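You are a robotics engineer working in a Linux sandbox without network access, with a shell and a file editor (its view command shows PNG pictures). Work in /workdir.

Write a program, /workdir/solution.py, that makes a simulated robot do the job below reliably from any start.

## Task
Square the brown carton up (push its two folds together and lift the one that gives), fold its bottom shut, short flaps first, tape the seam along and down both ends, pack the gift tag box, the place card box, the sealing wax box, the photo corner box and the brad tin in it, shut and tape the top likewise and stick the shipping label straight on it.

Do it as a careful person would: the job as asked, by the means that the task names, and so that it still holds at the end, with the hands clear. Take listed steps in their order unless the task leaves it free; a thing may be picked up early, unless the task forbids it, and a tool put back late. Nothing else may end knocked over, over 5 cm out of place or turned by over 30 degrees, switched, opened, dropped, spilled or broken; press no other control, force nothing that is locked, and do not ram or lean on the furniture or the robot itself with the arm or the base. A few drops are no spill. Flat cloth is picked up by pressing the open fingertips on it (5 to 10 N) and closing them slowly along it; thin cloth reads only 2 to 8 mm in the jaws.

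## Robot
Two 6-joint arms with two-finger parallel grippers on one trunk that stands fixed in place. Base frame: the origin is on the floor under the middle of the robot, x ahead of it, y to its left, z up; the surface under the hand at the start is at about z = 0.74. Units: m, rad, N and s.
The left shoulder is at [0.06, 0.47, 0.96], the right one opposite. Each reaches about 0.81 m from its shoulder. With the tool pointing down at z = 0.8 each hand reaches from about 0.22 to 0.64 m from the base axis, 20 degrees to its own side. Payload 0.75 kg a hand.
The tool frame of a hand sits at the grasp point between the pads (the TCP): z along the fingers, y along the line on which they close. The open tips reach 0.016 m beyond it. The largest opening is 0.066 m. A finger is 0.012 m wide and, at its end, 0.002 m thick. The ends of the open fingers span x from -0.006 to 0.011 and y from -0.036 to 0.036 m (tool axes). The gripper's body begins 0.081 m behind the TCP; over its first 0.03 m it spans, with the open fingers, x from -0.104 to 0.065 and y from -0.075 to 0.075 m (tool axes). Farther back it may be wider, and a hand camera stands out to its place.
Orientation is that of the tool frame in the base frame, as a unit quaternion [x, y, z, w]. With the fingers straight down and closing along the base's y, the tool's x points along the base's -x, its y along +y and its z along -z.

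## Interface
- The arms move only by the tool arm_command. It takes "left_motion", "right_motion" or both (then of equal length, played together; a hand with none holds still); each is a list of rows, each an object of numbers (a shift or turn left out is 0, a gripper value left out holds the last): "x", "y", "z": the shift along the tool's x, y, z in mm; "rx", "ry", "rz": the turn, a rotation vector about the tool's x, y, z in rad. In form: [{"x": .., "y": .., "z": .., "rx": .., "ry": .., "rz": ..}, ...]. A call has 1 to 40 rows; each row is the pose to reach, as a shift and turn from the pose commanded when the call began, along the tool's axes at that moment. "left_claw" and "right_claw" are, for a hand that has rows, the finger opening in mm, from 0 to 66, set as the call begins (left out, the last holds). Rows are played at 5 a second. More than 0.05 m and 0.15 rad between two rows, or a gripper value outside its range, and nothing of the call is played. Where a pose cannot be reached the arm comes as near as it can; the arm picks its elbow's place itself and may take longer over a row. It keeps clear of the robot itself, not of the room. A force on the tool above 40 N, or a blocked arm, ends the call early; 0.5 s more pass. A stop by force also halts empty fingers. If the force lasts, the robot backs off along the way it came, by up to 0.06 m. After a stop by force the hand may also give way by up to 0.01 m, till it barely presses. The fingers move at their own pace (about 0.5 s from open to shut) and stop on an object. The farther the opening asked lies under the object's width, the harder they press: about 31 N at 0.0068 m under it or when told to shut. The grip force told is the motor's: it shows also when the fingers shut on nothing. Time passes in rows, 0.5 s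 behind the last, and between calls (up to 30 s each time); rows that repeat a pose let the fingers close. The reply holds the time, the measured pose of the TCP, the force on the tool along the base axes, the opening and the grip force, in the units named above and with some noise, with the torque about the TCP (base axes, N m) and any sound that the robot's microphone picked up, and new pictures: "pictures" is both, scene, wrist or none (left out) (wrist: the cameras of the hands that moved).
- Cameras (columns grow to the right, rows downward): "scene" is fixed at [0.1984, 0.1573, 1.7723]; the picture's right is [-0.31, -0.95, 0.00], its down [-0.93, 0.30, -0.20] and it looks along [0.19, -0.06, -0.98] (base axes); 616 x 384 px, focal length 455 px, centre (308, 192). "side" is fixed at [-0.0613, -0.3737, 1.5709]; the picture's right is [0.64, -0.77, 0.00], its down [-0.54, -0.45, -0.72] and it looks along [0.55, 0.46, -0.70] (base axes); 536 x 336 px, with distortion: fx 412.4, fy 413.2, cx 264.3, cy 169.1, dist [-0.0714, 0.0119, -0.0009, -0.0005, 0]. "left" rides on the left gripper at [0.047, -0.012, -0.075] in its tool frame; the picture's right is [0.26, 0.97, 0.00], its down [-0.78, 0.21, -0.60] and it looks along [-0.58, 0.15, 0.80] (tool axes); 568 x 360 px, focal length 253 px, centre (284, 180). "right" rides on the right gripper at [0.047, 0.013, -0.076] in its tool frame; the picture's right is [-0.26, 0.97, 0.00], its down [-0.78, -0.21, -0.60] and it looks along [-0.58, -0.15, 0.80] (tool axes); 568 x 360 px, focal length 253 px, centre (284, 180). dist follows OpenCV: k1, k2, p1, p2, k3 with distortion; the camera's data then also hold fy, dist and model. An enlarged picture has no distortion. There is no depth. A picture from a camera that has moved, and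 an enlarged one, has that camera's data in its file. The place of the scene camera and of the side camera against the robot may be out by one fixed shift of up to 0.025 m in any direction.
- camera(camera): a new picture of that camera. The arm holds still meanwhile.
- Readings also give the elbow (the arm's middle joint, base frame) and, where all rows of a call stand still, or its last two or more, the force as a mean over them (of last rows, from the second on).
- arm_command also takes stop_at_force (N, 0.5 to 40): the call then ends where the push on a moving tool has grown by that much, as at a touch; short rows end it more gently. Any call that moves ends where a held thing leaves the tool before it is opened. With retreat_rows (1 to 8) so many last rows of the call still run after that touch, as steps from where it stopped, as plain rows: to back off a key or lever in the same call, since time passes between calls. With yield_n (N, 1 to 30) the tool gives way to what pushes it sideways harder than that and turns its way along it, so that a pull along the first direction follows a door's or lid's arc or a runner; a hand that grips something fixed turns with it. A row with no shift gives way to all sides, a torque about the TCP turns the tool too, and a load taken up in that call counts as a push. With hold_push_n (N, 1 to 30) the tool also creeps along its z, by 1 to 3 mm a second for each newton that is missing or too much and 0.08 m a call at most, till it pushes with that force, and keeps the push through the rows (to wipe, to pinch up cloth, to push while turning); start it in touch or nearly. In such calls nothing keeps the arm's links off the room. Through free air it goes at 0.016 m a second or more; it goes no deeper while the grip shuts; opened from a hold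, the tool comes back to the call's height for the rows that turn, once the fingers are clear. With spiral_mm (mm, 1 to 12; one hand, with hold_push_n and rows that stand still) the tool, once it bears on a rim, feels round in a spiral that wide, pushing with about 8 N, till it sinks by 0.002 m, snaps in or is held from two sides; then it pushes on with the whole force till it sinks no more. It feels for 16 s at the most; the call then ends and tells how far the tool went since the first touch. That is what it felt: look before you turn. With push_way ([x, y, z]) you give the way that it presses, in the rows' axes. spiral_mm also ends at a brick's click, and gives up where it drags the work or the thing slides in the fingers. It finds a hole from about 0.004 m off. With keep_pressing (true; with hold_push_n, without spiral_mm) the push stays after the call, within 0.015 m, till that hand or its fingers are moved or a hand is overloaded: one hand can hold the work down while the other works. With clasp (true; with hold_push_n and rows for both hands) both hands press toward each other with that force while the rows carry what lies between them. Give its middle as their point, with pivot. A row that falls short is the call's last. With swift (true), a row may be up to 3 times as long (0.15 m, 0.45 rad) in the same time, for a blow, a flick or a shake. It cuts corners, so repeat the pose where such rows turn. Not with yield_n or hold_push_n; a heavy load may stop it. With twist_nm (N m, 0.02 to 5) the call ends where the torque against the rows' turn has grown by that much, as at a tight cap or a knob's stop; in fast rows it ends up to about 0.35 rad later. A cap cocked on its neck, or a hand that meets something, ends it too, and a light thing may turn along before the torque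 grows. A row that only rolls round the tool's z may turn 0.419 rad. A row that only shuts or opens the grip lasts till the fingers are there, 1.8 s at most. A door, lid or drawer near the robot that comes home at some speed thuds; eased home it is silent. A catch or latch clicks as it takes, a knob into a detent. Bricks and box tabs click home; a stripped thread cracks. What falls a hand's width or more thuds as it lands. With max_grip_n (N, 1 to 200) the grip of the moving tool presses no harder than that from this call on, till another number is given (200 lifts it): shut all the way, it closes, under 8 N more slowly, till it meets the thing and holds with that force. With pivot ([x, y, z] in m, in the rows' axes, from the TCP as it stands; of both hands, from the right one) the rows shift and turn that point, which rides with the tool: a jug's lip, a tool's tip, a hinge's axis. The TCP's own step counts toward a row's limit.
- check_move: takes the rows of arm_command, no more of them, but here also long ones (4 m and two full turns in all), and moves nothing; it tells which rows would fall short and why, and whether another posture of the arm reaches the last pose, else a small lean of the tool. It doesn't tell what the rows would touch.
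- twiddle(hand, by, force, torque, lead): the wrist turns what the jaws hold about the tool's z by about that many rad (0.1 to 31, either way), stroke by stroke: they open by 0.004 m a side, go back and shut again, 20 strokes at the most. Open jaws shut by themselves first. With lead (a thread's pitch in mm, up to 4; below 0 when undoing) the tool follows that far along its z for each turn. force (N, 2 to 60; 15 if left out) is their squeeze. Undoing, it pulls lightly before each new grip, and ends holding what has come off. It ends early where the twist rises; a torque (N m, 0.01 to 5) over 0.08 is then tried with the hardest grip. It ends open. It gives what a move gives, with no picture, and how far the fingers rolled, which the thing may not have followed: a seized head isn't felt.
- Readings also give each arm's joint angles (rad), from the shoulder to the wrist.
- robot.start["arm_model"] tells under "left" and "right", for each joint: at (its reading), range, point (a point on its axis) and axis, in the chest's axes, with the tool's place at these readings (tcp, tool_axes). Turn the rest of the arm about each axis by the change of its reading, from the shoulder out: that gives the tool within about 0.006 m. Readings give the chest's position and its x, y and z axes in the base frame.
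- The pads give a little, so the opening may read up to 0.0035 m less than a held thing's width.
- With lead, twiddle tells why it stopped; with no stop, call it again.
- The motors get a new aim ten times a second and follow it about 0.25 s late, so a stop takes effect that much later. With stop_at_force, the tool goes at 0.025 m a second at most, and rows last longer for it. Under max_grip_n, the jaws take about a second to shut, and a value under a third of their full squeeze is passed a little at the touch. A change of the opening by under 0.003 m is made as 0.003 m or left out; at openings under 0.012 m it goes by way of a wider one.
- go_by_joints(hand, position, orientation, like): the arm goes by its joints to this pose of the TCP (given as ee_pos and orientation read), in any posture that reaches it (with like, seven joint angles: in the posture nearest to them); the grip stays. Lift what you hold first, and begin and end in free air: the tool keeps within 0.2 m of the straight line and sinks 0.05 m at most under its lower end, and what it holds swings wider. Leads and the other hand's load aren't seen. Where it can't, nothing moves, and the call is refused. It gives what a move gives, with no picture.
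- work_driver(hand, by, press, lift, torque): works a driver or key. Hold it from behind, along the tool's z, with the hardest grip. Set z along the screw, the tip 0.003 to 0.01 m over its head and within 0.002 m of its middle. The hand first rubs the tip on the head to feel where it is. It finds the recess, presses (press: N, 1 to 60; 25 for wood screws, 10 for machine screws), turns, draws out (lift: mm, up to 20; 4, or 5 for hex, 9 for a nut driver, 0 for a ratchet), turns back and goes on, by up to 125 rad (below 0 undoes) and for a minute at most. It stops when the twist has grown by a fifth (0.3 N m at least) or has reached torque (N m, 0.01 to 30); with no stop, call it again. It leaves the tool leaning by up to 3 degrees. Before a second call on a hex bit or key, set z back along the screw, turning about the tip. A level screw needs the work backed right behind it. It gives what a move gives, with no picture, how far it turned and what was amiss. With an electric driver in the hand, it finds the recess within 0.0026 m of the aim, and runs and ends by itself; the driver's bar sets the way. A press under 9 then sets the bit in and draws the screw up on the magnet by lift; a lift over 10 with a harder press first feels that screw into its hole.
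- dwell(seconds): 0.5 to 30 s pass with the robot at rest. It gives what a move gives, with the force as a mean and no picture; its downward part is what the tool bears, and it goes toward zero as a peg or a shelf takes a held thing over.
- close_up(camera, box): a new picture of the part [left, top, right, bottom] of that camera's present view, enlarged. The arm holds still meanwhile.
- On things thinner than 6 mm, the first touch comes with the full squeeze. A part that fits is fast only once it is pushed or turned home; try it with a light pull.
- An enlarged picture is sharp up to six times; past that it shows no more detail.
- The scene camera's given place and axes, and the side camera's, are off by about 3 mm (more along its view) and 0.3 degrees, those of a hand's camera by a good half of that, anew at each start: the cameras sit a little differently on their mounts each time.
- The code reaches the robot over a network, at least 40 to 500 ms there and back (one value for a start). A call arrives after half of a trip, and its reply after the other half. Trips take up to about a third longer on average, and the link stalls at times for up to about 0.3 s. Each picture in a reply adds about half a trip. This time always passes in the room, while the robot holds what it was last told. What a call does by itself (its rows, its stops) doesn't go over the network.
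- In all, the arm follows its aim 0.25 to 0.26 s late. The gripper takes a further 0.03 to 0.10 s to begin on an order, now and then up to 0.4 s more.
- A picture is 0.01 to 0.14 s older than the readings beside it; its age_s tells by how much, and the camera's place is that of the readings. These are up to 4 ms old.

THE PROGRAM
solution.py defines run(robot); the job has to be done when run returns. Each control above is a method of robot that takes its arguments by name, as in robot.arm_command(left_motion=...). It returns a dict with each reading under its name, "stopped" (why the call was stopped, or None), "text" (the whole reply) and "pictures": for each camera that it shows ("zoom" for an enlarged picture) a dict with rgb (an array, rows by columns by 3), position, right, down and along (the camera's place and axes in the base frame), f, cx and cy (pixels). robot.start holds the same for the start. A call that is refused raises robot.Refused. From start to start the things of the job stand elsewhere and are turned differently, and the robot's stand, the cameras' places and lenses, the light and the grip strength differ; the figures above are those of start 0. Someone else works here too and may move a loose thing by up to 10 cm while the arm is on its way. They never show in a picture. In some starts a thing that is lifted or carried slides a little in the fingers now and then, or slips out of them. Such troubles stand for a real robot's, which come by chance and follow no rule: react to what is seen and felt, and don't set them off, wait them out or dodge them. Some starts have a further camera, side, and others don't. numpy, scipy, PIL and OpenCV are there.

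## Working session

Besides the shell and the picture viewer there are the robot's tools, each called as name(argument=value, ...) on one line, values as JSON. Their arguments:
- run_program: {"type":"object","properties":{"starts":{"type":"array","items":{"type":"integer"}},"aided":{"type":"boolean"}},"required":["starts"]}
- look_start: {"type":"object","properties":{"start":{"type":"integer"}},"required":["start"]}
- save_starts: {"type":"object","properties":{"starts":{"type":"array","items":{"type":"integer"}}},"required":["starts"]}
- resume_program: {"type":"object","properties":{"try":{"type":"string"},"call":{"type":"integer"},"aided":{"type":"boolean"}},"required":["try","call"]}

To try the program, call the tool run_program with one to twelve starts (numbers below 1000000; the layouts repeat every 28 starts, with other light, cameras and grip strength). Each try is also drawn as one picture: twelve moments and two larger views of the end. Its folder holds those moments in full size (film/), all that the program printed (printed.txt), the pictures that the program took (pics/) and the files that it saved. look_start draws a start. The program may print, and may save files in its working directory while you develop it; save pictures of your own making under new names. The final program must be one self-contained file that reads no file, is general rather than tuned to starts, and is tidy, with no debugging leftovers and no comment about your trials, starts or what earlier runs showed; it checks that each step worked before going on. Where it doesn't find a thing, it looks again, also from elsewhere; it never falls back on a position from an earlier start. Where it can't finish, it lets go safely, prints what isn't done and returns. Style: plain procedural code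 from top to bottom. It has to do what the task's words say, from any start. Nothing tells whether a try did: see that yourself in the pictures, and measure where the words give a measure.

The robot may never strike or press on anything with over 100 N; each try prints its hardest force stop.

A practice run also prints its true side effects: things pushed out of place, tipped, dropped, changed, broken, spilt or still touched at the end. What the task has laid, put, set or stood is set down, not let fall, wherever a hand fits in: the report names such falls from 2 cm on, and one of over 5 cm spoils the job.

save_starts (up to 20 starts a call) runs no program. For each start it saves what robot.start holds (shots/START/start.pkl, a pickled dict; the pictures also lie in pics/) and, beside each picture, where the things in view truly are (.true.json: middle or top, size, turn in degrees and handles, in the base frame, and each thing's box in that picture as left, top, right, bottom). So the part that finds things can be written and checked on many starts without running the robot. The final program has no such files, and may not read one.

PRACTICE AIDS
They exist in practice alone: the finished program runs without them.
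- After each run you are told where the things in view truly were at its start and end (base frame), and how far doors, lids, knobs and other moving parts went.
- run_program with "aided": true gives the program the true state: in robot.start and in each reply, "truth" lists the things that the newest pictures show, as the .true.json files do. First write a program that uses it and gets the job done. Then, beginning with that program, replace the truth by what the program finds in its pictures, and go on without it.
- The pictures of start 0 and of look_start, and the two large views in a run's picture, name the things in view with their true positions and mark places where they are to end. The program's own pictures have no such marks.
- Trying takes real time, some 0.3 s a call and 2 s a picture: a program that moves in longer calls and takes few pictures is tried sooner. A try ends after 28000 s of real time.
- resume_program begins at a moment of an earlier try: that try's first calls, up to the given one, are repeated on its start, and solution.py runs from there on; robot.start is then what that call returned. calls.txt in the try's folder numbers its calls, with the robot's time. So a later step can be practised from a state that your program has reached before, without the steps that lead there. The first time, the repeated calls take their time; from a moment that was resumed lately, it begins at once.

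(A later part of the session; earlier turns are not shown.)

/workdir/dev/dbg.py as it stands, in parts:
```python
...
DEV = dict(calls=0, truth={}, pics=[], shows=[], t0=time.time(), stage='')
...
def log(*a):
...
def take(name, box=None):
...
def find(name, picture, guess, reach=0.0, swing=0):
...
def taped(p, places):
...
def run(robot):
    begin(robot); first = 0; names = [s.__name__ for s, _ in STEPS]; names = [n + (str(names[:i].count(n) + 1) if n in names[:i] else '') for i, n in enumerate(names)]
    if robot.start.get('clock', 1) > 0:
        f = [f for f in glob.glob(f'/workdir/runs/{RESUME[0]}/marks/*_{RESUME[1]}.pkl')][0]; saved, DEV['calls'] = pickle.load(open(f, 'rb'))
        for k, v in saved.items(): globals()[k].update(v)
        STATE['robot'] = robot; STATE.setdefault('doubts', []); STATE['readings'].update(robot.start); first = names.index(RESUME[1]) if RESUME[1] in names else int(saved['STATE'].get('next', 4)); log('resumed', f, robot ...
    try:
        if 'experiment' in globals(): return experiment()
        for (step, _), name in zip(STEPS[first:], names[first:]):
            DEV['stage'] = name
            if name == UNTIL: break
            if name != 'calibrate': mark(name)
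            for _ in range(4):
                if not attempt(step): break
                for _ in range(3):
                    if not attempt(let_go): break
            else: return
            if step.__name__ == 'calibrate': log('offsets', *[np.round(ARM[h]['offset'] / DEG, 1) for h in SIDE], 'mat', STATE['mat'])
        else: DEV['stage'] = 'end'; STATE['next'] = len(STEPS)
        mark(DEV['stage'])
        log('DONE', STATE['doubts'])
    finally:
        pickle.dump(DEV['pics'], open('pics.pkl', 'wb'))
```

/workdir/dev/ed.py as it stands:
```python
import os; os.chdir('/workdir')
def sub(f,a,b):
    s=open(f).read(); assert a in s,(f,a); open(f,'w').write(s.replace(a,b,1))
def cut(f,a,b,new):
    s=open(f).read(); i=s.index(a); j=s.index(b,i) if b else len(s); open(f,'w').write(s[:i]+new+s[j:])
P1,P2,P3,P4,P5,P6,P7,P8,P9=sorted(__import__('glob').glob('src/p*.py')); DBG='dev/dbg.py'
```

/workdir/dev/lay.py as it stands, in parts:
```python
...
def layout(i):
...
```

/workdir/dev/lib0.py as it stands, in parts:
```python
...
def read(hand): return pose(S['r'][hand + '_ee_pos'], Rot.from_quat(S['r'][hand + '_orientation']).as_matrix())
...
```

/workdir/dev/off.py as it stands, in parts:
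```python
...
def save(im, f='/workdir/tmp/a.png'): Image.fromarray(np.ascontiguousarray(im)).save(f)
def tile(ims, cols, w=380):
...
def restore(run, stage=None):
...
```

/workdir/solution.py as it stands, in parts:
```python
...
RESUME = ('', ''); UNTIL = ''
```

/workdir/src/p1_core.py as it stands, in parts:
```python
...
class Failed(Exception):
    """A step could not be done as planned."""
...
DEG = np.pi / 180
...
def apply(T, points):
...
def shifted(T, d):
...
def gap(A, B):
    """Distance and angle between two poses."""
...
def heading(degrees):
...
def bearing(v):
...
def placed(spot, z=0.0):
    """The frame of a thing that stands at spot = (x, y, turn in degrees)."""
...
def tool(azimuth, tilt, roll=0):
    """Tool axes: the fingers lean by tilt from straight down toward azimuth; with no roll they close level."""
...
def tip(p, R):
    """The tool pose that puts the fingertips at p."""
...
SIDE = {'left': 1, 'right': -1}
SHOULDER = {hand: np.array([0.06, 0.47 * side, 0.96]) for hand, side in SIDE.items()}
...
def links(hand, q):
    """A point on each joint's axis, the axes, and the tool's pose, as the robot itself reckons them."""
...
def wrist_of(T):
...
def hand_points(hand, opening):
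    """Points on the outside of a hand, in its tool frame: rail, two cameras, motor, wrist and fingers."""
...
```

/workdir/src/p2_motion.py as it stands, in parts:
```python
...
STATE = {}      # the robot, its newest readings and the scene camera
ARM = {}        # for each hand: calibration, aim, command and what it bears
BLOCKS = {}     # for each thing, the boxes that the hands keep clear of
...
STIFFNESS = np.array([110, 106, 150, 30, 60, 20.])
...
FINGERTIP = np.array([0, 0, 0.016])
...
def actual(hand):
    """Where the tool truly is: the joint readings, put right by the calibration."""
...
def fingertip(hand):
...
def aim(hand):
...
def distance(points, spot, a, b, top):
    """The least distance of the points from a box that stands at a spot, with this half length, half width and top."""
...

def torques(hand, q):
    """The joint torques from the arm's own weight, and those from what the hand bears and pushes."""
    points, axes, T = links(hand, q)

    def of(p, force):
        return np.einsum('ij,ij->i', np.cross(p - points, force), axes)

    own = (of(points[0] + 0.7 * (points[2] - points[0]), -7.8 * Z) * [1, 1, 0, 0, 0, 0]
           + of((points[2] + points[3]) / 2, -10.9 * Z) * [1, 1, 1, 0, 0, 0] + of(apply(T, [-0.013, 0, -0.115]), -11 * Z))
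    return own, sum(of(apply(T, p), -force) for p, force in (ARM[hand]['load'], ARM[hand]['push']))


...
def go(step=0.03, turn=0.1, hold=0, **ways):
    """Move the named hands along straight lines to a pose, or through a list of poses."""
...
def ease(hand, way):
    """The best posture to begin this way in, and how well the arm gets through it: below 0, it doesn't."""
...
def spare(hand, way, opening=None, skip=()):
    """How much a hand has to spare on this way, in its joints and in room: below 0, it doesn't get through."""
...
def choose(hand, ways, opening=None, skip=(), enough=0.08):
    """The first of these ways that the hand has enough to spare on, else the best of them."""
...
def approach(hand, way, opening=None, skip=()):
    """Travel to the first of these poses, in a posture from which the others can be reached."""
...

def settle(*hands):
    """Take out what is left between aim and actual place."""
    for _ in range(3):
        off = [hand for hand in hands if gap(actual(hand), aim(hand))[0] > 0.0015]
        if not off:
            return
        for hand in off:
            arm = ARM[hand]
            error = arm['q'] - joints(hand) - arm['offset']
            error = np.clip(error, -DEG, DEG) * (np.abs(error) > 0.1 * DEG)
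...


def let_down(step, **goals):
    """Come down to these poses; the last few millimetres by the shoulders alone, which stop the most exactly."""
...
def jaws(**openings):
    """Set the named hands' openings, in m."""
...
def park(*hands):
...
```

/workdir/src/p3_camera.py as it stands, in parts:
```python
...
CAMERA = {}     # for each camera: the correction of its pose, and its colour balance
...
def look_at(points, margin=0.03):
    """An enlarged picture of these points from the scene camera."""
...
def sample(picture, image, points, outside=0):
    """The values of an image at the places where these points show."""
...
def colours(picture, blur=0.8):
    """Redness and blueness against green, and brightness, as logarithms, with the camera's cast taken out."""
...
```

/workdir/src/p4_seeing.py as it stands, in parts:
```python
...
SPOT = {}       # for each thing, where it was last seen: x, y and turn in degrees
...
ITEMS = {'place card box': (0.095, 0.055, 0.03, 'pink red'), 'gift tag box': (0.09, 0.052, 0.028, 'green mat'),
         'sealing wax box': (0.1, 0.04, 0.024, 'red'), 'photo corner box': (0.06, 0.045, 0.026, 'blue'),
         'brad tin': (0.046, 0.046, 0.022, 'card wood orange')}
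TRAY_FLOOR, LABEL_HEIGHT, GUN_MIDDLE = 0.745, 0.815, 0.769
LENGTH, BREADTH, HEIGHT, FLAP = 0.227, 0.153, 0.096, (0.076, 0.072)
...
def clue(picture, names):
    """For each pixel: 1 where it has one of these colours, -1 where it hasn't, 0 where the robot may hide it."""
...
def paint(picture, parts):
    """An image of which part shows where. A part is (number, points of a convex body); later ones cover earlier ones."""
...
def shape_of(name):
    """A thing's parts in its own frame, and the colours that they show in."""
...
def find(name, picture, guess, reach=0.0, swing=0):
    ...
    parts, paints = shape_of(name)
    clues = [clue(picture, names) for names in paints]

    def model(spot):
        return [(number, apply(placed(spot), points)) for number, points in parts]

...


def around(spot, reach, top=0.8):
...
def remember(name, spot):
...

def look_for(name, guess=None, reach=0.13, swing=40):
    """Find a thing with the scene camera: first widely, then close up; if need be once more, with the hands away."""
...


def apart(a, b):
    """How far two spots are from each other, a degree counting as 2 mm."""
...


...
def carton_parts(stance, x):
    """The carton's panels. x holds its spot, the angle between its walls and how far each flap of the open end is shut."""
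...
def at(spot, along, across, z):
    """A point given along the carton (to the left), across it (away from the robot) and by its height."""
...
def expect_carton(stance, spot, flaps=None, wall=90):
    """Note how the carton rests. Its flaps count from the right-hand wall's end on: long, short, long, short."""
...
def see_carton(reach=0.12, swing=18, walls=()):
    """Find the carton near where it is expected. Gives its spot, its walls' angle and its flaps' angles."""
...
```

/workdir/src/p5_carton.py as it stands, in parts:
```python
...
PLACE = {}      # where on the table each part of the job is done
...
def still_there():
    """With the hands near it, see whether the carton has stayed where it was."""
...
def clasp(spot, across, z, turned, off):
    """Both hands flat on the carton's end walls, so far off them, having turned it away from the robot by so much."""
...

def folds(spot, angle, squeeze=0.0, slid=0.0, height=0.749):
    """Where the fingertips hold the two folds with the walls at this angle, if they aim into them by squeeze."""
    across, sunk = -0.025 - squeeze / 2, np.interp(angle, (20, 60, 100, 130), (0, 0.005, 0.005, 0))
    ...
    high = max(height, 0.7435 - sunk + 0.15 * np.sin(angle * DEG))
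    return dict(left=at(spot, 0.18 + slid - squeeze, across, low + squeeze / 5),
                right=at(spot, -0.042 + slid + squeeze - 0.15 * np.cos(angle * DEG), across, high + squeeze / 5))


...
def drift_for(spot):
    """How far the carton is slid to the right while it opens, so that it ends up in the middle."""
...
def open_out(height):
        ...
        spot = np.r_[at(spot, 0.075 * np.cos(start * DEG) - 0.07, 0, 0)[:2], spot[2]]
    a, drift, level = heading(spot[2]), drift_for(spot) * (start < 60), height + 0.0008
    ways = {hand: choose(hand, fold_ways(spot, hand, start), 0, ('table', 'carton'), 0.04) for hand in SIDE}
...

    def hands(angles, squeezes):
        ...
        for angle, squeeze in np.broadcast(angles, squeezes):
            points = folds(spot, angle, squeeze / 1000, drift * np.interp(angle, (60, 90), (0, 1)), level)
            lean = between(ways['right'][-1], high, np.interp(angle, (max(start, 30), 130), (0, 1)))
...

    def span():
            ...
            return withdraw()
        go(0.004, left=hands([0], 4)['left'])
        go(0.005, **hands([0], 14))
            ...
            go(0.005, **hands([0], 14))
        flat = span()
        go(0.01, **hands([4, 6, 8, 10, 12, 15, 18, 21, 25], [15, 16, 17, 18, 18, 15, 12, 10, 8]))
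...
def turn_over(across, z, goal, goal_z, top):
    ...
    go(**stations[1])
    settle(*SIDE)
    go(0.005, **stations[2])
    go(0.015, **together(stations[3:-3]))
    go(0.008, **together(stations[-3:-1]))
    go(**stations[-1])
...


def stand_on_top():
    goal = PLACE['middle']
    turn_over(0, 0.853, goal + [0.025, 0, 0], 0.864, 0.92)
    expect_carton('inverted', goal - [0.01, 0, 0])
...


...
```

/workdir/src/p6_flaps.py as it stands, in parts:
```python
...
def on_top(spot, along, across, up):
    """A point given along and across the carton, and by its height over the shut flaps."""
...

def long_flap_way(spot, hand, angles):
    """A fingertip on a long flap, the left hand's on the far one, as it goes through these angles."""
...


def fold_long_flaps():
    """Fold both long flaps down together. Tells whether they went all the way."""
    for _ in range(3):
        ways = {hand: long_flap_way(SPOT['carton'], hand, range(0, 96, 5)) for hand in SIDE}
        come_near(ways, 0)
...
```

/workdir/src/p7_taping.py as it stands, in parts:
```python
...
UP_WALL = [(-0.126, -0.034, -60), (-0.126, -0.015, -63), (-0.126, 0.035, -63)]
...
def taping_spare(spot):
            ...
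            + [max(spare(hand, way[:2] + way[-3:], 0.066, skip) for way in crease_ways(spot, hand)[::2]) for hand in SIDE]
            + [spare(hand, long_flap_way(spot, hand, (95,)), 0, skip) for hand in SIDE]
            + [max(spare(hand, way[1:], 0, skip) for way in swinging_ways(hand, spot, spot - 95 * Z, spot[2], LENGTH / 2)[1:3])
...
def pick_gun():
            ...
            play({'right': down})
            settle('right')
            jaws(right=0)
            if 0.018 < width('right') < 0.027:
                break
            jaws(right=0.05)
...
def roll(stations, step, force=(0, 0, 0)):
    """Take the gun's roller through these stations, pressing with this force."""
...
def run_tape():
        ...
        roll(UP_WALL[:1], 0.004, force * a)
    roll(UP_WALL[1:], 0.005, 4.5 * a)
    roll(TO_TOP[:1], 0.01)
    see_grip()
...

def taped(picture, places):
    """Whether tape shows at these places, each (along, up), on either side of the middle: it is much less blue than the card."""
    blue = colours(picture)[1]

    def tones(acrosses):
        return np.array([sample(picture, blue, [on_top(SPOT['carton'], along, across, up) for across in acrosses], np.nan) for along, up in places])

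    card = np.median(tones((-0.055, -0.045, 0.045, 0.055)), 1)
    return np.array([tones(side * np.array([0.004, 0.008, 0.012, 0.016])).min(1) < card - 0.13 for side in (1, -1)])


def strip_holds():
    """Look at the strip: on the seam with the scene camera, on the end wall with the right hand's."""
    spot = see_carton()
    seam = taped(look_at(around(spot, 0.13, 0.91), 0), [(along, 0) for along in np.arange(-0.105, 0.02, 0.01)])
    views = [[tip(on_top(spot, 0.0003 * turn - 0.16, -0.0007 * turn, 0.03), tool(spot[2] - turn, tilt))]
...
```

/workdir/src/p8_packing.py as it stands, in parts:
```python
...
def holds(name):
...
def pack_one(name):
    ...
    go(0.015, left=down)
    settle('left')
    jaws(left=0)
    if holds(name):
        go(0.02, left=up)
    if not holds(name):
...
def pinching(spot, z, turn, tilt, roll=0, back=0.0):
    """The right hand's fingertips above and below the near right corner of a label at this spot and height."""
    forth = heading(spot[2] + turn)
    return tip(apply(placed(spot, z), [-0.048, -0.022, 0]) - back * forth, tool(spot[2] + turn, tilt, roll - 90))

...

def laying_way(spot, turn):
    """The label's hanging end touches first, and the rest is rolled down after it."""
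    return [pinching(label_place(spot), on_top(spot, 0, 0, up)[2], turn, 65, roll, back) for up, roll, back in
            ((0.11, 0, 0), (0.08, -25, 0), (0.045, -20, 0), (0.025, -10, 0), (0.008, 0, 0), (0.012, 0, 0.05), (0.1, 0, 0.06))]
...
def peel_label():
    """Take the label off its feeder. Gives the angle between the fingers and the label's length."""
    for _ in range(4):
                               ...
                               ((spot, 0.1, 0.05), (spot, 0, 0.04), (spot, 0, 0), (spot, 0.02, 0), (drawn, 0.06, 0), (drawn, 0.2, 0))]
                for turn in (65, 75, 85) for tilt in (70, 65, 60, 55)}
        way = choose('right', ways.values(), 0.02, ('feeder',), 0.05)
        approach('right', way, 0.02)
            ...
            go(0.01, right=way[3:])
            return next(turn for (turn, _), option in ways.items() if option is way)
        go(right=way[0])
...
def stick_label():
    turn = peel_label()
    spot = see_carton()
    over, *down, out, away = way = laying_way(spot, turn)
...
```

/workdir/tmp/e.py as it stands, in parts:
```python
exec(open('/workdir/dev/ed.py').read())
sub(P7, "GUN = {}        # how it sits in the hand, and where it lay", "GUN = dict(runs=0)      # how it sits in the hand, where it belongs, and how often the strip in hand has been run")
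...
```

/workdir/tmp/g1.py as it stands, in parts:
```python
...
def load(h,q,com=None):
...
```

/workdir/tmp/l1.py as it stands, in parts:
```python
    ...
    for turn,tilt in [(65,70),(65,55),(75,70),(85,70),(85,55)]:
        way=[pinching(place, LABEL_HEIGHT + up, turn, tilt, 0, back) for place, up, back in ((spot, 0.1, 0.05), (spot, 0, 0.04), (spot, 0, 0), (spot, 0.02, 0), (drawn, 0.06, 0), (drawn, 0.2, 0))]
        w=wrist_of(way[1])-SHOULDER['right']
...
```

View /workdir/tmp/a.png

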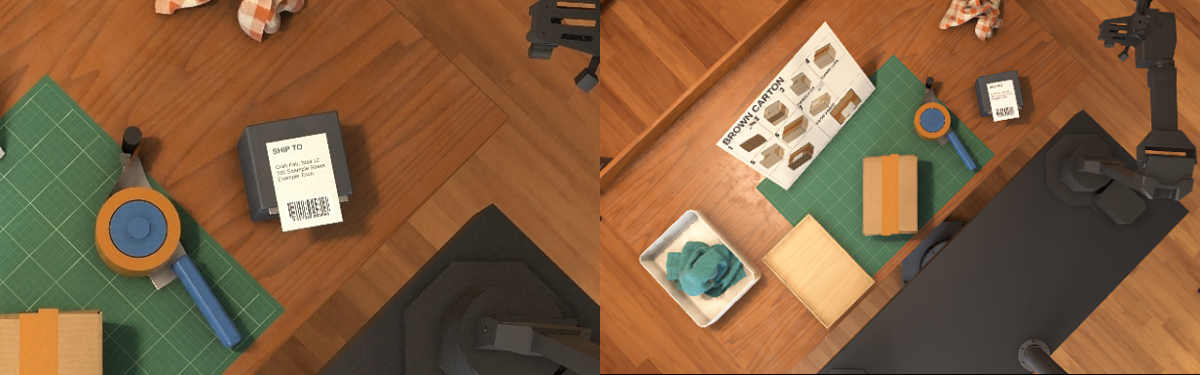

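```bash
cd /workdir && cat > tmp/e1.py <<'E'
exec(open('/workdir/dev/ed.py').read())
# settle: do not push into obstacles
sub(P2, '''def settle(*hands):
    """Take out what is left between aim and actual place."""
    for _ in range(3):
        off = [hand for hand in hands if gap(actual(hand), aim(hand))[0] > 0.0015]
''', '''def blocked(hand):
    """Whether the hand has come to rest on something on its way down."""
    return actual(hand)[2, 3] - aim(hand)[2, 3] > 0.009


def settle(*hands):
    """Take out what is left between aim and actual place."""
    for _ in range(3):
        off = [hand for hand in hands if gap(actual(hand), aim(hand))[0] > 0.0015 and not blocked(hand)]
''')
sub(P2, '''def torques(hand, q):''', '''def sag(hand, way):
    """How far the fingertips sink for each metre that they are held back while pushing this way."""
    points, axes, T = links(hand, ARM[hand]['q'])
    levers = np.cross(axes, apply(T, FINGERTIP) - points)
    give = levers.T @ (levers @ way / STIFFNESS)
    return give[2] / (give @ way)


def torques(hand, q):''')
# squaring
sub(P5, '''def folds(spot, angle, squeeze=0.0, slid=0.0, height=0.749):
    """Where the fingertips hold the two folds with the walls at this angle, if they aim into them by squeeze."""''',
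'''def folds(spot, angle, squeeze=0.0, slid=0.0, height=0.749, slopes=(0.2, 0.2)):
    """Where the fingertips hold the two folds with the walls at this angle, if they aim into them by squeeze, at these slopes."""''')
sub(P5, "across, low + squeeze / 5)", "across, low + squeeze * slopes[0])")
sub(P5, "across, high + squeeze / 5))", "across, high + squeeze * slopes[1]))")
sub(P5, "a, drift, level = heading(spot[2]), drift_for(spot) * (start < 60), height + 0.0008", "a, drift, slopes = heading(spot[2]), drift_for(spot) * (start < 60), [0.2, 0.2]")
sub(P5, "(0, 1)), level)", "(0, 1)), height + 0.0008, slopes)")
cut(P5, "        go(0.004, left=hands([0], 4)['left'])", "        flat = span()", '''        slopes[:] = min(0.2, 0.8 * sag('left', -a) - 0.2), 0.8 * sag('right', a) - 0.17
        go(0.004, left=hands([0], 4)['left'])
        go(0.005, **hands([0], 14))
        for _ in range(2):
            miss = height + 0.0005 - fingertip('right')[2]
            if abs(miss) < 0.0016:
                break
            go(0.005, **hands([0], 2))
            slopes[1] += np.clip(miss / 0.014, -0.25, 0.25)
            down = hands([0], 0)['right'][0]
            go(0.005, right=[shifted(down, -0.003 * a), shifted(down, 0.014 * Z - 0.003 * a)])
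            let_down(0.005, right=down)
            go(0.005, **hands([0], 14))
''')
sub(P5, '''def stand_on_top():
    goal = PLACE['middle']
''', '''def shove(by):
    """Push the lying carton along the table with one hand's fingertips, so far to the left."""
    spot, hand = SPOT['carton'][:3], 'right' if by > 0 else 'left'
    side = SIDE[hand]
    wall = side * LENGTH / 2 - 0.06 * np.cos(SPOT['carton'][3] * DEG)
    way = choose(hand, [[tip(at(spot, wall + shift, 0, z), tool(spot[2] + 90 + 90 * side + turn, tilt))
                         for shift, z in ((0.025 * side, 0.92), (0.025 * side, 0.775), (by, 0.775), (by + 0.03 * side, 0.79), (by + 0.03 * side, 0.92))]
                        for tilt in (40, 50) for turn in (0, 20 * side)], 0, ('carton',))
    approach(hand, way, 0)
    if still_there():
        go(0.02, **{hand: way[1]})
        go(0.01, **{hand: way[2:]})
        expect_carton('lying', np.r_[at(spot, by, 0, 0)[:2], spot[2]], wall=SPOT['carton'][3])
    park(hand)
    see_carton()


def stand_on_top():
    goal = PLACE['middle']
    for _ in range(3):
        spot = SPOT['carton'][:3]
        by = (goal - spot)[:2] @ heading(spot[2])[:2]
        if abs(by) < 0.015 or min(spare(hand, [T], 0.046, ('carton',)) for hand, T in clasp(spot, 0, 0.853, 0, 0.02).items()) > -0.02:
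            break
        shove(by)
''')
sub(P5, '''    settle(*SIDE)
    go(0.005, **stations[2])''', '''    settle(*SIDE)
    if any(map(blocked, SIDE)):
        raise Failed('something is in the way beside the carton')
    go(0.005, **stations[2])''')
# long flaps
cut(P6, "def long_flap_way(", "def fold_long_flaps", '''def long_flap_ways(spot, hand, angles):
    """Ways for a fingertip to take a long flap, the left hand's the far one, through these angles."""
    side, arc = SIDE[hand], np.array(angles) * DEG
    outer = [(0.12, 0.1), (0.1, 0.058), *zip(0.075 - 0.058 * np.sin(arc) + 0.004 * np.cos(arc), 0.058 * np.cos(arc) + 0.004 * np.sin(arc))]
    return [[tip(on_top(spot, 0, side * across, up), tool(spot[2] + turn + 90 * side, 48)) for across, up in outer] for turn in (25, 35, 45)]


''')
sub(P6, "{hand: long_flap_way(SPOT['carton'], hand, range(0, 96, 5)) for hand in SIDE}", "{hand: choose(hand, long_flap_ways(SPOT['carton'], hand, range(0, 96, 5)), 0, ('carton',), 0.05) for hand in SIDE}")
sub(P7, "[spare(hand, long_flap_way(spot, hand, (95,)), 0, skip) for hand in SIDE]", "[max(spare(hand, way, 0, skip) for way in long_flap_ways(spot, hand, (95,))[:2]) for hand in SIDE]")
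# wall tape
sub(P7, '''    roll(UP_WALL[1:], 0.005, 4.5 * a)
''', '''    for _ in range(3):
        beyond = (fingertip('right') - apply(aim('right'), FINGERTIP)) @ a
        if beyond < 0.004:
            break
        SPOT['carton'][:2] += min(beyond - 0.002, 0.007) * a[:2]
        roll(UP_WALL[:1], 0.004, 5 * a)
    roll(UP_WALL[1:], 0.005, 4.5 * a)
''')
cut(P7, "def taped(picture", "def strip_holds", '''def taped(picture, places):
    """Whether tape shows at these places, each (along, up), on either side of the middle. It is less blue than the card, or shines."""
    red, blue, light = colours(picture)

    def tones(image, acrosses):
        return np.array([sample(picture, image, [on_top(SPOT['carton'], along, across, up) for across in acrosses], np.nan)
                         for along, up in places])

    beside, shine = (-0.055, -0.045, 0.045, 0.055), red + light / 2
    return np.array([(tones(blue, inner).min(1) < np.median(tones(blue, beside), 1) - 0.13)
                     | (np.median(tones(shine, inner), 1) > tones(shine, beside).max(1) + 0.05)
                     for inner in np.outer((1, -1), (0.004, 0.008, 0.012, 0.016))])


''')
# seeing
sub(P4, '''    clues = [clue(picture, names) for names in paints]

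    def model(spot):''', '''    hiding = carton_parts(STATE['stance'], SPOT['carton']) if name in ITEMS and picture['camera'] == 'scene' and 'carton' in SPOT else []
    clues = [clue(picture, names) * (paint(picture, hiding) == 0) for names in paints]

    def model(spot):''')
cut(P4, "def look_for(name", "def apart(", '''def look_down(spot):
    """A picture of the table round a spot, from the camera of the hand on that side."""
    hand = 'left' if spot[1] > 0 else 'right'
    turn = bearing(np.r_[spot[:2], 0] - SHOULDER[hand])
    if len(ARM[hand]['held']):
        return CAMERA['scene']['whole']
    approach(hand, choose(hand, [[tip(np.r_[spot[:2], 0.97] - back * heading(turn), tool(turn, tilt))]
                                 for back, tilt in ((0.02, -10), (0.06, 0), (0.12, 15))], 0.066), 0.066)
    return take(hand)


def look_for(name, guess=None, reach=0.13, swing=40):
    """Find a thing with the scene camera, first widely, then close up; if need be with the hands away, and then with a hand's camera."""
    guess = SPOT[name] if guess is None else guess
    body = np.vstack([points for _, points in shape_of(name)[0]])
    for wider in (0, 0.1):
        spot = find(name, look_at(around(guess, reach + wider + np.abs(body[:, :2]).max() / 2), 0), guess, reach + wider, swing)[0]
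        spot, match = find(name, look_at(apply(placed(spot), body), 0.04), spot, 0.03, 8)
        if match > 0.3:
            return remember(name, spot)
        park(*[hand for hand in SIDE if not len(ARM[hand]['held'])])
    for step in (0, 0), (0, 0.08), (0, -0.08), (0.08, 0), (-0.08, 0):
        spot = find(name, look_down(np.add(guess[:2], step)), guess, reach + 0.05, swing)[0]
        spot, match = find(name, look_down(spot), spot, 0.03, 16)
        if match > 0.3:
            return remember(name, spot)
    raise Failed(f'the {name} is not to be seen')


''')
# packing and label
sub(P8, '''    settle('left')
    jaws(left=0)
    if holds(name):''', '''    settle('left')
    if not blocked('left'):
        jaws(left=0)
    if holds(name):''')
sub(P8, '''    forth = heading(spot[2] + turn)
    return tip(apply(placed(spot, z), [-0.048, -0.022, 0]) - back * forth, tool(spot[2] + turn, tilt, roll - 90))''',
'''    corner = apply(placed(spot, z), [np.interp(turn, (85, 105), (-0.048, -0.052)), -0.022, 0])
    return tip(corner - back * heading(spot[2] + turn), tool(spot[2] + turn, tilt, roll - 90))''')
sub(P8, "((spot, 0.1, 0.05), (spot, 0, 0.04), (spot, 0, 0),", "((spot, 0.1, 0.035), (spot, 0, 0.032), (spot, 0, 0),")
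sub(P8, '''for turn in (65, 75, 85) for tilt in (70, 65, 60, 55)}
        way = choose('right', ways.values(), 0.02, ('feeder',), 0.05)''', '''for turn in range(65, 116, 10) for tilt in (70, 65, 60, 55)}
        STATE['peels'] = STATE.get('peels', 0) + 1
        way = choose('right', ways.values(), 0.02, ('feeder',), 0.03 + 0.04 * STATE['peels'])''')
E
python3 tmp/e1.py && ./mk && cat > tmp/l3.py <<'E'
exec(open('/workdir/dev/lay.py').read())
o=[]
for i in range(28):
    D=layout(i); spot=SPOT['label']; drawn = np.r_[spot[:2] + 0.02 * heading(spot[2])[:2], spot[2]]
    ways = {(turn, tilt): [pinching(place, LABEL_HEIGHT + up, turn, tilt, 0, back) for place, up, back in ((spot, 0.1, 0.035), (spot, 0, 0.032), (spot, 0, 0), (spot, 0.02, 0), (drawn, 0.06, 0), (drawn, 0.2, 0))] for turn in range(65,116,10) for tilt in (70, 65, 60, 55)}
    way = choose('right', ways.values(), 0.02, ('feeder',), 0.07); k=next(k for k,v in ways.items() if v is way); o.append('%d:%d/%d %.2f'%(i,*k,spare('right',way,0.02,('feeder',))))
print(' | '.join(o))
E
python3 tmp/l3.py; cat > tmp/q7.py <<'E'
exec(open('/workdir/dev/off.py').read())
import re
for d in sorted(glob.glob('/workdir/runs/113_start*'), key=lambda d:int(d.split('start')[-1])):
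    run=d.split('/')[-1]
    try: P=restore(run,'lay_strip')
    except IndexError: continue
    o=[]
    for l in open(d+'/log.txt'):
        m=re.search(r'taped (\w+) (\d+) \[(.*)\]',l)
        if not m: continue
        p=P[int(m[2])]; STATE['stance']='upright' if p['stage'] in('lay_strip3','lay_strip4') else 'inverted'; SPOT['carton']=p['spots']['carton']
        if m[1]=='scene': o.append('s%.1f'%taped(p,[(a,0) for a in np.arange(-0.105,0.02,0.01)]).all(0).mean()+('(%.1f)'%taped(p,[(a,0) for a in (0.075,0.085,0.095,0.105)]).mean() if p['stage'] in ('lay_strip','lay_strip3') else ''))
        else: o.append('w%.1f/%.1f'%(taped(p,[(-LENGTH/2,u) for u in np.arange(-0.032,-0.007,0.004)]).any(0).mean(),float(m[3].split()[0])))
    print(run[9:],*o)
E
python3 tmp/q7.py
```

```text
0:65/70 0.24 | 1:65/65 0.12 | 2:65/65 0.09 | 3:65/65 0.08 | 4:65/70 0.12 | 5:65/70 0.13 | 6:65/70 0.22 | 7:115/65 0.13 | 8:65/70 0.24 | 9:65/70 0.18 | 10:65/70 0.24 | 11:65/70 0.21 | 12:95/65 0.08 | 13:65/70 0.24 | 14:65/70 0.13 | 15:65/65 0.14 | 16:65/65 0.15 | 17:65/70 0.24 | 18:85/65 0.14 | 19:65/70 0.24 | 20:65/70 0.24 | 21:65/70 0.24 | 22:65/70 0.24 | 23:75/65 0.14 | 24:65/70 0.24 | 25:65/70 0.24 | 26:65/70 0.24 | 27:65/70 0.24
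1 s1.0(0.0) w1.0/1.0 s1.0 w1.0/1.0 s1.0(0.0) w1.0/1.0 s1.0 w1.0/1.0
3 s1.0(0.0) w1.0/1.0 s1.0 w1.0/1.0 s1.0(0.0) w1.0/1.0 s1.0 w1.0/1.0
4 s1.0(0.0) w1.0/1.0 s1.0 w1.0/1.0 s1.0(0.0) w1.0/1.0 s1.0 w1.0/1.0
6 s1.0(0.0) w1.0/1.0 s1.0 w1.0/1.0
7 s1.0(0.0) w1.0/1.0 s1.0 w1.0/1.0 s1.0(0.1) w1.0/1.0 s1.0 w1.0/1.0
8 s1.0(0.0) w0.0/0.0 s1.0(0.0) w0.0/0.0 s1.0(0.0) w0.0/0.0 s1.0 w0.0/0.0 s1.0 w0.0/0.0 s1.0 w0.0/0.0 s1.0(0.0) w1.0/1.0 s1.0(0.0) w1.0/1.0 s1.0(0.0) w1.0/1.0 s1.0 w1.0/1.0 s1.0 w1.0/1.0 s1.0 w1.0/1.0
9 s1.0(0.0) w0.0/0.0 s1.0(0.0) w0.0/0.0 s1.0(0.0) w0.0/0.0 s1.0 w0.4/0.4 s1.0 w1.0/1.0 s1.0(0.0) w1.0/1.0 s1.0 w1.0/1.0
11 s1.0(0.0) w1.0/1.0 s1.0 w0.9/0.9 s1.0(0.0) w1.0/1.0 s1.0 w1.0/1.0
12 s1.0(0.0) w1.0/1.0 s1.0 w1.0/1.0 s1.0(0.0) w1.0/1.0 s1.0 w1.0/1.0
14 s1.0(0.0) w1.0/1.0 s1.0 w1.0/1.0 s1.0(0.0) w1.0/1.0 s1.0 w1.0/1.0
15 s1.0(0.0) w1.0/1.0 s1.0 w1.0/1.0 s1.0(0.0) w1.0/1.0 s1.0 w1.0/1.0
```

```bash
cd /workdir && python3 - <<'E'
exec(open('/workdir/dev/ed.py').read())
sub(DBG, '''        f = [f for f in glob.glob(f'/workdir/runs/{RESUME[0]}/marks/*_{RESUME[1]}.pkl')][0]; saved, DEV['calls'] = pickle.load(open(f, 'rb'))
''', '''        fs = [f for f in glob.glob('/workdir/runs/1*/marks/*.pkl') if abs(float(os.path.basename(f)[:7]) - robot.start['clock']) < 0.6 and f.split('/')[3] >= '113']
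        f = min(fs, key=lambda f: sum(np.abs(np.subtract(pickle.load(open(f, 'rb'))[0]['STATE']['readings'][k], robot.start[k])).sum() for k in ('left_joint angles', 'right_joint angles', 'clock')))
        saved, DEV['calls'] = pickle.load(open(f, 'rb')); RESUME = (0, os.path.basename(f)[8:-4])
''')
sub(DBG, "            if name == UNTIL: break\n", "            if name == UNTIL or UNTIL.isdigit() and names.index(name) >= first + int(UNTIL): break\n")
E
cat > mk <<'E'
#!/bin/bash
# ./mk final | ./mk [until: stage name or number of steps]   (dev build; resume finds its mark by the clock)
cd /workdir
if [ "$1" = final ]; then cat src/p*.py > solution.py
else cat src/p*.py dev/dbg.py > solution.py; [ -f tmp/extra.py ] && cat tmp/extra.py >> solution.py; echo "UNTIL = '$1'" >> solution.py; fi
python3 -m py_compile solution.py && python3 -m pyflakes solution.py 2>/dev/null | grep -v "imported but unused\|redefinition" | head; true
E
ls tmp/extra.py; ./mk 1; grep -h "MARK square_up" runs/113_start{1,6,8}/log.txt
```

```text
  71 MARK square_up call 49 real 42
  76 MARK square_up call 50 real 47
  64 MARK square_up call 49 real 42ls: cannot access 'tmp/extra.py': No such file or directory
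```

resume_program(try="113_start7", call=729, aided=true)

```text
start 7: the program ran to its end; ended at 1301 s after 47 calls; force stops 4, the hardest at 44 N; side effects: none; picture: runs/114_start7/film.png
truly, at the start (base frame, m): brown carton middle [0.423, 0.044, 0.742], turned -101.0 degrees; gift tag box middle [0.475, 0.331, 0.759], turned -93.0 degrees; brown carton inside top [0.381, 0.052, 0.818], turned -101.0 degrees; place card box middle [0.475, 0.241, 0.76], turned -87.0 degrees; sealing wax box middle [0.34, 0.331, 0.757], turned -87.0 degrees; photo corner box middle [0.365, 0.241, 0.758], turned -93.0 degrees; brad tin middle [0.285, 0.242, 0.756], turned -90.0 degrees; shipping label middle [0.36, -0.463, 0.815], turned -125.0 degrees; brown carton back bottom flap middle [0.31, -0.087, 0.751], turned to 0.0 degrees (shut 90.0, open 0.0); brown carton back wall middle [0.394, -0.103, 0.751], turned to 178.0 degrees (shut 90.0, open 0.0); brown carton right bottom flap middle [0.307, -0.122, 0.744], turned to -0.0 degrees (shut 90.0, open 0.0); order tray middle [0.39, 0.286, 0.745], turned -90.0 degrees; brown carton right wall middle [0.388, -0.138, 0.744], turned to 2.0 degrees (shut 90.0, open 0.0); brown carton front bottom flap middle [0.338, 0.06, 0.742], turned to 0.0 degrees (shut 90.0, open 0.0); brown carton back top flap middle [0.479, -0.12, 0.751], turned to 0.0 degrees (shut 90.0, open 0.0); brown carton left bottom flap middle [0.348, 0.094, 0.748], turned to 0.0 degrees (shut 90.0, open 0.0)
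truly, at the end (base frame, m): brown carton middle [0.447, 0.027, 0.79], turned -45.0 degrees; gift tag box middle [0.367, -0.022, 0.76], turned 137.0 degrees; brown carton inside top [0.393, -0.027, 0.748], turned -45.0 degrees; place card box middle [0.389, -0.033, 0.787], turned 138.0 degrees; sealing wax box middle [0.4, -0.061, 0.758], turned 138.0 degrees; photo corner box middle [0.406, -0.014, 0.815], turned 137.0 degrees; brad tin middle [0.37, -0.059, 0.813], turned 137.0 degrees; shipping label middle [0.36, -0.463, 0.815], turned -125.0 degrees; label feeder middle [0.382, -0.478, 0.777], turned -125.0 degrees; checked napkin middle [0.609, -0.634, 0.76], its own corners [[0.537, -0.585, 0.741], [0.578, -0.693, 0.741], [0.577, -0.67, 0.778], [0.665, -0.513, 0.743]], 22% lying open
truly, parts that move: brown carton back bottom flap turns from 90 (shut) to 0 (open) degrees: 0 at the start, -1.5 to 90.5 on the way, 90.1 at the end; brown carton back wall turns from 90 (shut) to 0 (open) degrees: 178 at the start, 55.2 to 178 on the way, 92.5 at the end; brown carton right bottom flap turns from 90 (shut) to 0 (open) degrees: -0 at the start, -0 to 162.2 on the way, 89.8 at the end; brown carton right wall turns from 90 (shut) to 0 (open) degrees: 2 at the start, 2 to 124.8 on the way, 87.5 at the end; brown carton front bottom flap turns from 90 (shut) to 0 (open) degrees: 0 at the start, -1.4 to 90.5 on the way, 90.1 at the end; brown carton back top flap turns from 90 (shut) to 0 (open) degrees: 0 at the start, -0.3 to 90.4 on the way, 90.4 at the end; brown carton left bottom flap turns from 90 (shut) to 0 (open) degrees: 0 at the start, 0 to 162.9 on the way, 89.8 at the end; brown carton left wall turns from 90 (shut) to 0 (open) degrees: 2 at the start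, 2 to 124.8 on the way, 87.5 at the end
FAILED stick_label stick_label Failed stopped in row 6 (right hand): the force on the tool passed its limit at 40 N (t ['stick_label:2032', 'peel_label:2016', 'go:445', 'play:2154', 'play:403', 'carry_on:416']
FAILED stick_label stick_label Failed stopped in row 1 (right hand): the force on the tool passed its limit at 44 N (t ['stick_label:2032', 'peel_label:2017', 'settle:519', 'play:2154', 'play:403', 'carry_on:416']
FAILED stick_label stick_label Failed stopped in row 6 (right hand): the force on the tool passed its limit at 40 N (t ['stick_label:2032', 'peel_label:2016', 'go:445', 'play:2154', 'play:403', 'carry_on:416']
FAILED stick_label stick_label Failed stopped in row 1 (right hand): the force on the tool passed its limit at 42 N (t ['stick_label:2032', 'peel_label:2017', 'settle:519', 'play:2154', 'play:403', 'carry_on:416']
```

```bash
cd /workdir && head -8 runs/114_start7/log.txt | cut -c1-200; head -8 runs/114_start7/moves.txt; python3 - <<'E'
exec(open('/workdir/dev/off.py').read())
P=restore('114_start7'); save(tile([P[i]['rgb'] for i in (1,3)],2,616))
E
```

```text
1236 resumed /workdir/runs/113_start7/marks/01235.9_stick_label.pkl 1236.1
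1236 MARK stick_label call 729 real 512
1236 label scene 0 [ 360 -466] -35.0 m0.90
1236 label scene 1 [ 360 -466] -35.0 m0.90
1244 STOP arm_command stopped in row 6 (right hand): the force on the tool passed its limit at 40 l [ 265  704 1021] F[0 0 1] r [ 298 -487  825] F[0 0 4]
1245 FAILED stick_label stick_label Failed stopped in row 6 (right hand): the force on the tool passed its limit at 40 N (t ['stick_label:2032', 'peel_label:2016', 'go:445', 'play:2154', 'play:403', '
1253 label scene 2 [ 360 -466] -35.0 m0.89
1253 label scene 3 [ 360 -466] -35.0 m0.90
1242.1 734 r [ 298 -488  915] err [-1.2  1.5 -1.1] push [0. 0. 0.] F [-0.  0.  2.] w19.6
1246.7 737 r [ 298 -487  824] err [0.5 2.1 7.4] push [0. 0. 0.] F [-1.  2.  9.] w32.8
1248.4 738 r [ 298 -487  964] err [-0.4 -1.8  2.6] push [0. 0. 0.] F [ 1.  0. -7.] w35.6
1258.4 746 r [ 298 -488  915] err [-0.2  0.4 -0.7] push [0. 0. 0.] F [ 1. -0.  3.] w20.4
1260.3 747 r [ 299 -485  815] err [ 0.3 -1.   8.6] push [0. 0. 0.] F [-15.   0.  35.] w16.6
1264.0 750 r [ 299 -486  825] err [0.3 2.  7. ] push [0. 0. 0.] F [-2.  0. 14.] w32.8
1265.7 751 r [ 299 -486  965] err [-0.7 -1.7 -1.3] push [0. 0. 0.] F [-1. -1. -8.] w36.0
1274.8 758 r [ 298 -488  915] err [-0.3  0.6 -1.5] push [0. 0. 0.] F [ 1. -1.  4.] w20.0
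```

View /workdir/tmp/a.png

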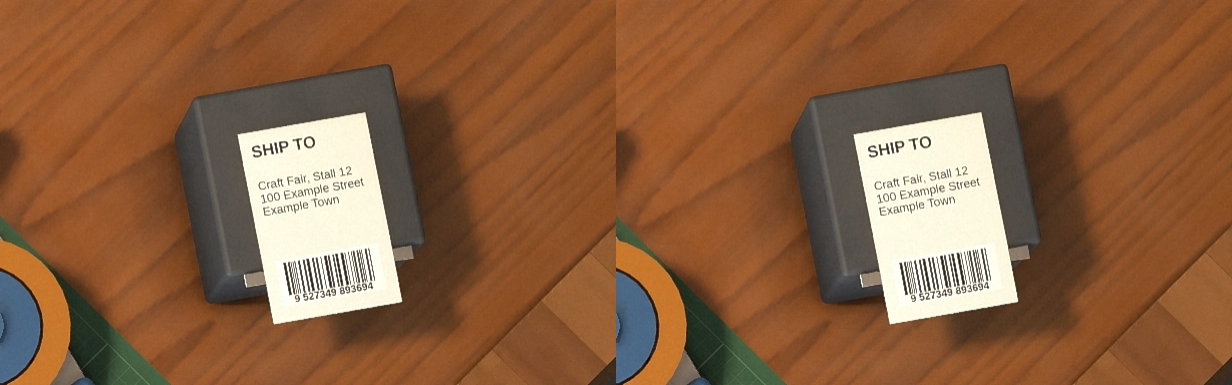

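```bash
cd /workdir && cat > tmp/l2.py <<'E'
exec(open('/workdir/dev/lay.py').read())
for i in (7,12):
    D=layout(i); spot=SPOT['label']
    for turn in (55,65,75,85,95):
        out=[]
        for tilt in (70,62,55):
            way=[pinching(spot, LABEL_HEIGHT + up, turn, tilt, 180, back) for up, back in ((0.1, 0.03), (0, 0.03), (0, 0),(0.1,0))]
            pts=np.vstack([apply(T,hand_points('right',0.02)) for T in way]); q=ease('right',way)
            out.append('e%5.2f plate%4.0f sh%4.0f feed%4.0f r%3.0f'%(q[0],1000*distance(pts,*BLOCKS['trunk'][0]),1000*distance(pts,*BLOCKS['trunk'][2]),1000*distance(pts,*BLOCKS['feeder'][0]),1000*np.hypot(*(wrist_of(way[1])-SHOULDER['right'])[:2])))
        print(turn,' | '.join(out))
E
python3 tmp/l2.py
```

```text
55 e-0.04 plate -24 sh -48 feed  11 r 70 | e-0.04 plate -27 sh -47 feed  12 r 72 | e-0.01 plate -13 sh -47 feed  11 r 76
65 e 0.10 plate -16 sh -18 feed  10 r110 | e 0.09 plate -18 sh -19 feed  11 r110 | e 0.10 plate -13 sh -20 feed  11 r111
75 e 0.22 plate  -2 sh   7 feed   7 r150 | e 0.22 plate  -4 sh   5 feed   7 r148 | e 0.22 plate  -5 sh   6 feed   7 r147
85 e 0.25 plate   6 sh  38 feed   1 r189 | e 0.25 plate  13 sh  38 feed   1 r186 | e 0.25 plate  13 sh  38 feed   1 r183
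95 e 0.25 plate   9 sh  52 feed  -3 r225 | e 0.25 plate  31 sh  55 feed  -3 r220 | e 0.25 plate  33 sh  58 feed  -2 r216
55 e 0.20 plate -16 sh   0 feed  11 r148 | e 0.19 plate -18 sh  -1 feed  12 r144 | e 0.20 plate -13 sh  -1 feed  11 r141
65 e 0.25 plate  -2 sh  26 feed  10 r185 | e 0.25 plate   1 sh  29 feed  11 r181 | e 0.25 plate   1 sh  29 feed  11 r176
75 e 0.25 plate   6 sh  39 feed   7 r222 | e 0.25 plate  22 sh  42 feed   7 r216 | e 0.25 plate  24 sh  45 feed   7 r210
85 e 0.25 plate  25 sh  57 feed   1 r256 | e 0.25 plate  33 sh  58 feed   1 r250 | e 0.25 plate  39 sh  60 feed   1 r243
95 e 0.25 plate  42 sh  77 feed  -3 r287 | e 0.25 plate  46 sh  78 feed  -3 r280 | e 0.25 plate  50 sh  77 feed  -2 r272
```

```bash
cd /workdir && python3 - <<'E'
exec(open('/workdir/dev/ed.py').read())
sub(P8, "[np.interp(turn, (85, 105), (-0.048, -0.052)), -0.022, 0]", "[-0.048 - 0.002 * (turn > 80), -0.022, 0]")
sub(P8, "def laying_way(spot, turn):", "def laying_way(spot, turn, flip):")
sub(P8, "turn, 65, roll, back) for up, roll, back in", "turn, 65, flip + roll, back) for up, roll, back in")
sub(P8, "Gives the angle between the fingers and the label's length.", "Gives the angle between the fingers and the label's length, and the hand's roll.")
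sub(P8, "{(turn, tilt): [pinching(place, LABEL_HEIGHT + up, turn, tilt, 0, back)", "{(turn, flip, tilt): [pinching(place, LABEL_HEIGHT + up, turn, tilt, flip, back)")
sub(P8, "for turn in range(65, 116, 10) for tilt in (70, 65, 60, 55)}", "for flip in (0, 180) for turn in (65, 75, 85) for tilt in (70, 65, 60)}")
sub(P8, "return next(turn for (turn, _), option in ways.items() if option is way)", "return next(key[:2] for key, option in ways.items() if option is way)")
sub(P8, "    turn = peel_label()\n", "    turn, flip = peel_label()\n")
sub(P8, "laying_way(spot, turn)\n", "laying_way(spot, turn, flip)\n")
sub(P8, """        settle('right')
        before = SPOT['label']""", """        settle('right')
        if blocked('right'):
            raise Failed('something is in the way beside the label')
        before = SPOT['label']""")
E
./mk 1
```

```text
(no output)
```

resume_program(try="113_start7", call=729, aided=true)

```text
start 7: the program ran to its end; ended at 1336 s after 73 calls; force stops 0; side effects: none; picture: runs/115_start7/film.png
truly, at the start (base frame, m): brown carton middle [0.423, 0.044, 0.742], turned -101.0 degrees; gift tag box middle [0.475, 0.331, 0.759], turned -93.0 degrees; brown carton inside top [0.381, 0.052, 0.818], turned -101.0 degrees; place card box middle [0.475, 0.241, 0.76], turned -87.0 degrees; sealing wax box middle [0.34, 0.331, 0.757], turned -87.0 degrees; photo corner box middle [0.365, 0.241, 0.758], turned -93.0 degrees; brad tin middle [0.285, 0.242, 0.756], turned -90.0 degrees; shipping label middle [0.36, -0.463, 0.815], turned -125.0 degrees; brown carton back bottom flap middle [0.31, -0.087, 0.751], turned to 0.0 degrees (shut 90.0, open 0.0); brown carton back wall middle [0.394, -0.103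, 0.751], turned to 178.0 degrees (shut 90.0, open 0.0); brown carton right bottom flap middle [0.307, -0.122, 0.744], turned to -0.0 degrees (shut 90.0, open 0.0); order tray middle [0.39, 0.286, 0.745], turned -90.0 degrees; brown carton right wall middle [0.388, -0.138, 0.744], turned to 2.0 degrees (shut 90.0, open 0.0); brown carton front bottom flap middle [0.338, 0.06, 0.742], turned to 0.0 degrees (shut 90.0, open 0.0); brown carton back top flap middle [0.479, -0.12, 0.751], turned to 0.0 degrees (shut 90.0, open 0.0); brown carton left bottom flap middle [0.348, 0.094, 0.748], turned to 0.0 degrees (shut 90.0, open 0.0)
truly, at the end (base frame, m): brown carton middle [0.445, 0.03, 0.79], turned -45.0 degrees; shipping label middle [0.381, -0.038, 0.84], turned -135.0 degrees; label feeder middle [0.381, -0.478, 0.777], turned -125.0 degrees
truly, parts that move: brown carton back bottom flap turns from 90 (shut) to 0 (open) degrees: 0 at the start, 0 to 0 on the way, 0 at the end; brown carton back wall turns from 90 (shut) to 0 (open) degrees: 178 at the start, 92.5 to 178 on the way, 92.6 at the end; brown carton right bottom flap turns from 90 (shut) to 0 (open) degrees: -0 at the start, -0 to -0 on the way, -0 at the end; brown carton right wall turns from 90 (shut) to 0 (open) degrees: 2 at the start, 2 to 87.5 on the way, 87.4 at the end; brown carton front bottom flap turns from 90 (shut) to 0 (open) degrees: 0 at the start, 0 to 0 on the way, 0 at the end; brown carton back top flap turns from 90 (shut) to 0 (open) degrees: 0 at the start, 0 to 90.5 on the way, 90.4 at the end; brown carton left bottom flap turns from 90 (shut) to 0 (open) degrees: 0 at the start, 0 to 0 on the way, 0 at the end; brown carton right top flap turns from 90 (shut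) to 0 (open) degrees: 94.5 at the start, 94.4 to 94.5 on the way, 94.5 at the end
DONE []
```

```bash
cd /workdir && ./mk && cat sm
```

```text
#!/usr/bin/env python3
"./sm runprefix : notable lines of each try"
import sys,glob,re
for d in sorted(glob.glob(f'/workdir/runs/{sys.argv[1]}*'), key=lambda d:(d.split('_')[0],int(d.split('start')[-1]))):
    try: L=open(d+'/log.txt').read().split('\n')
    except Exception: continue
    stage=''; out=[]; marks=[]; n=0
    for l in L:
        m=re.search(r'MARK (\w+) call (\d+)',l)
        if m: stage=m[1]; marks.append((stage,int(l.split()[0]),m[2])); continue
        g=re.search(r'seat \[([^\]]*)\]',l)
        bad=('FAILED' in l or 'DONE' in l or 'thud' in l or 'NOTE' in l or ('STOP' in l and ('held thing' not in l or not stage.startswith('fold_shut')))
             or (g and any(abs(float(v))>t for v,t in zip(g[1].split(),(10,9,16,10)))) or ('taped' in l and not re.search(r'\[1\. +1\.\]',l)))
        if bad: out.append(f'   {stage}@{marks[-1][2] if marks else 0}: '+re.sub(r"; the commanded.{0,25}|\(the re\w*|arm_command |stopped ","",l.strip())[:int(sys.argv[2]) if len(sys.argv)>2 else 170])
    print(d.split('/')[-1], ' '.join(f'{b[1]-a[1]}' for a,b in zip(marks,marks[1:])), '->',stage)
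    print('\n'.join(out[:10]+['   ...']*(len(out)>10)))
```

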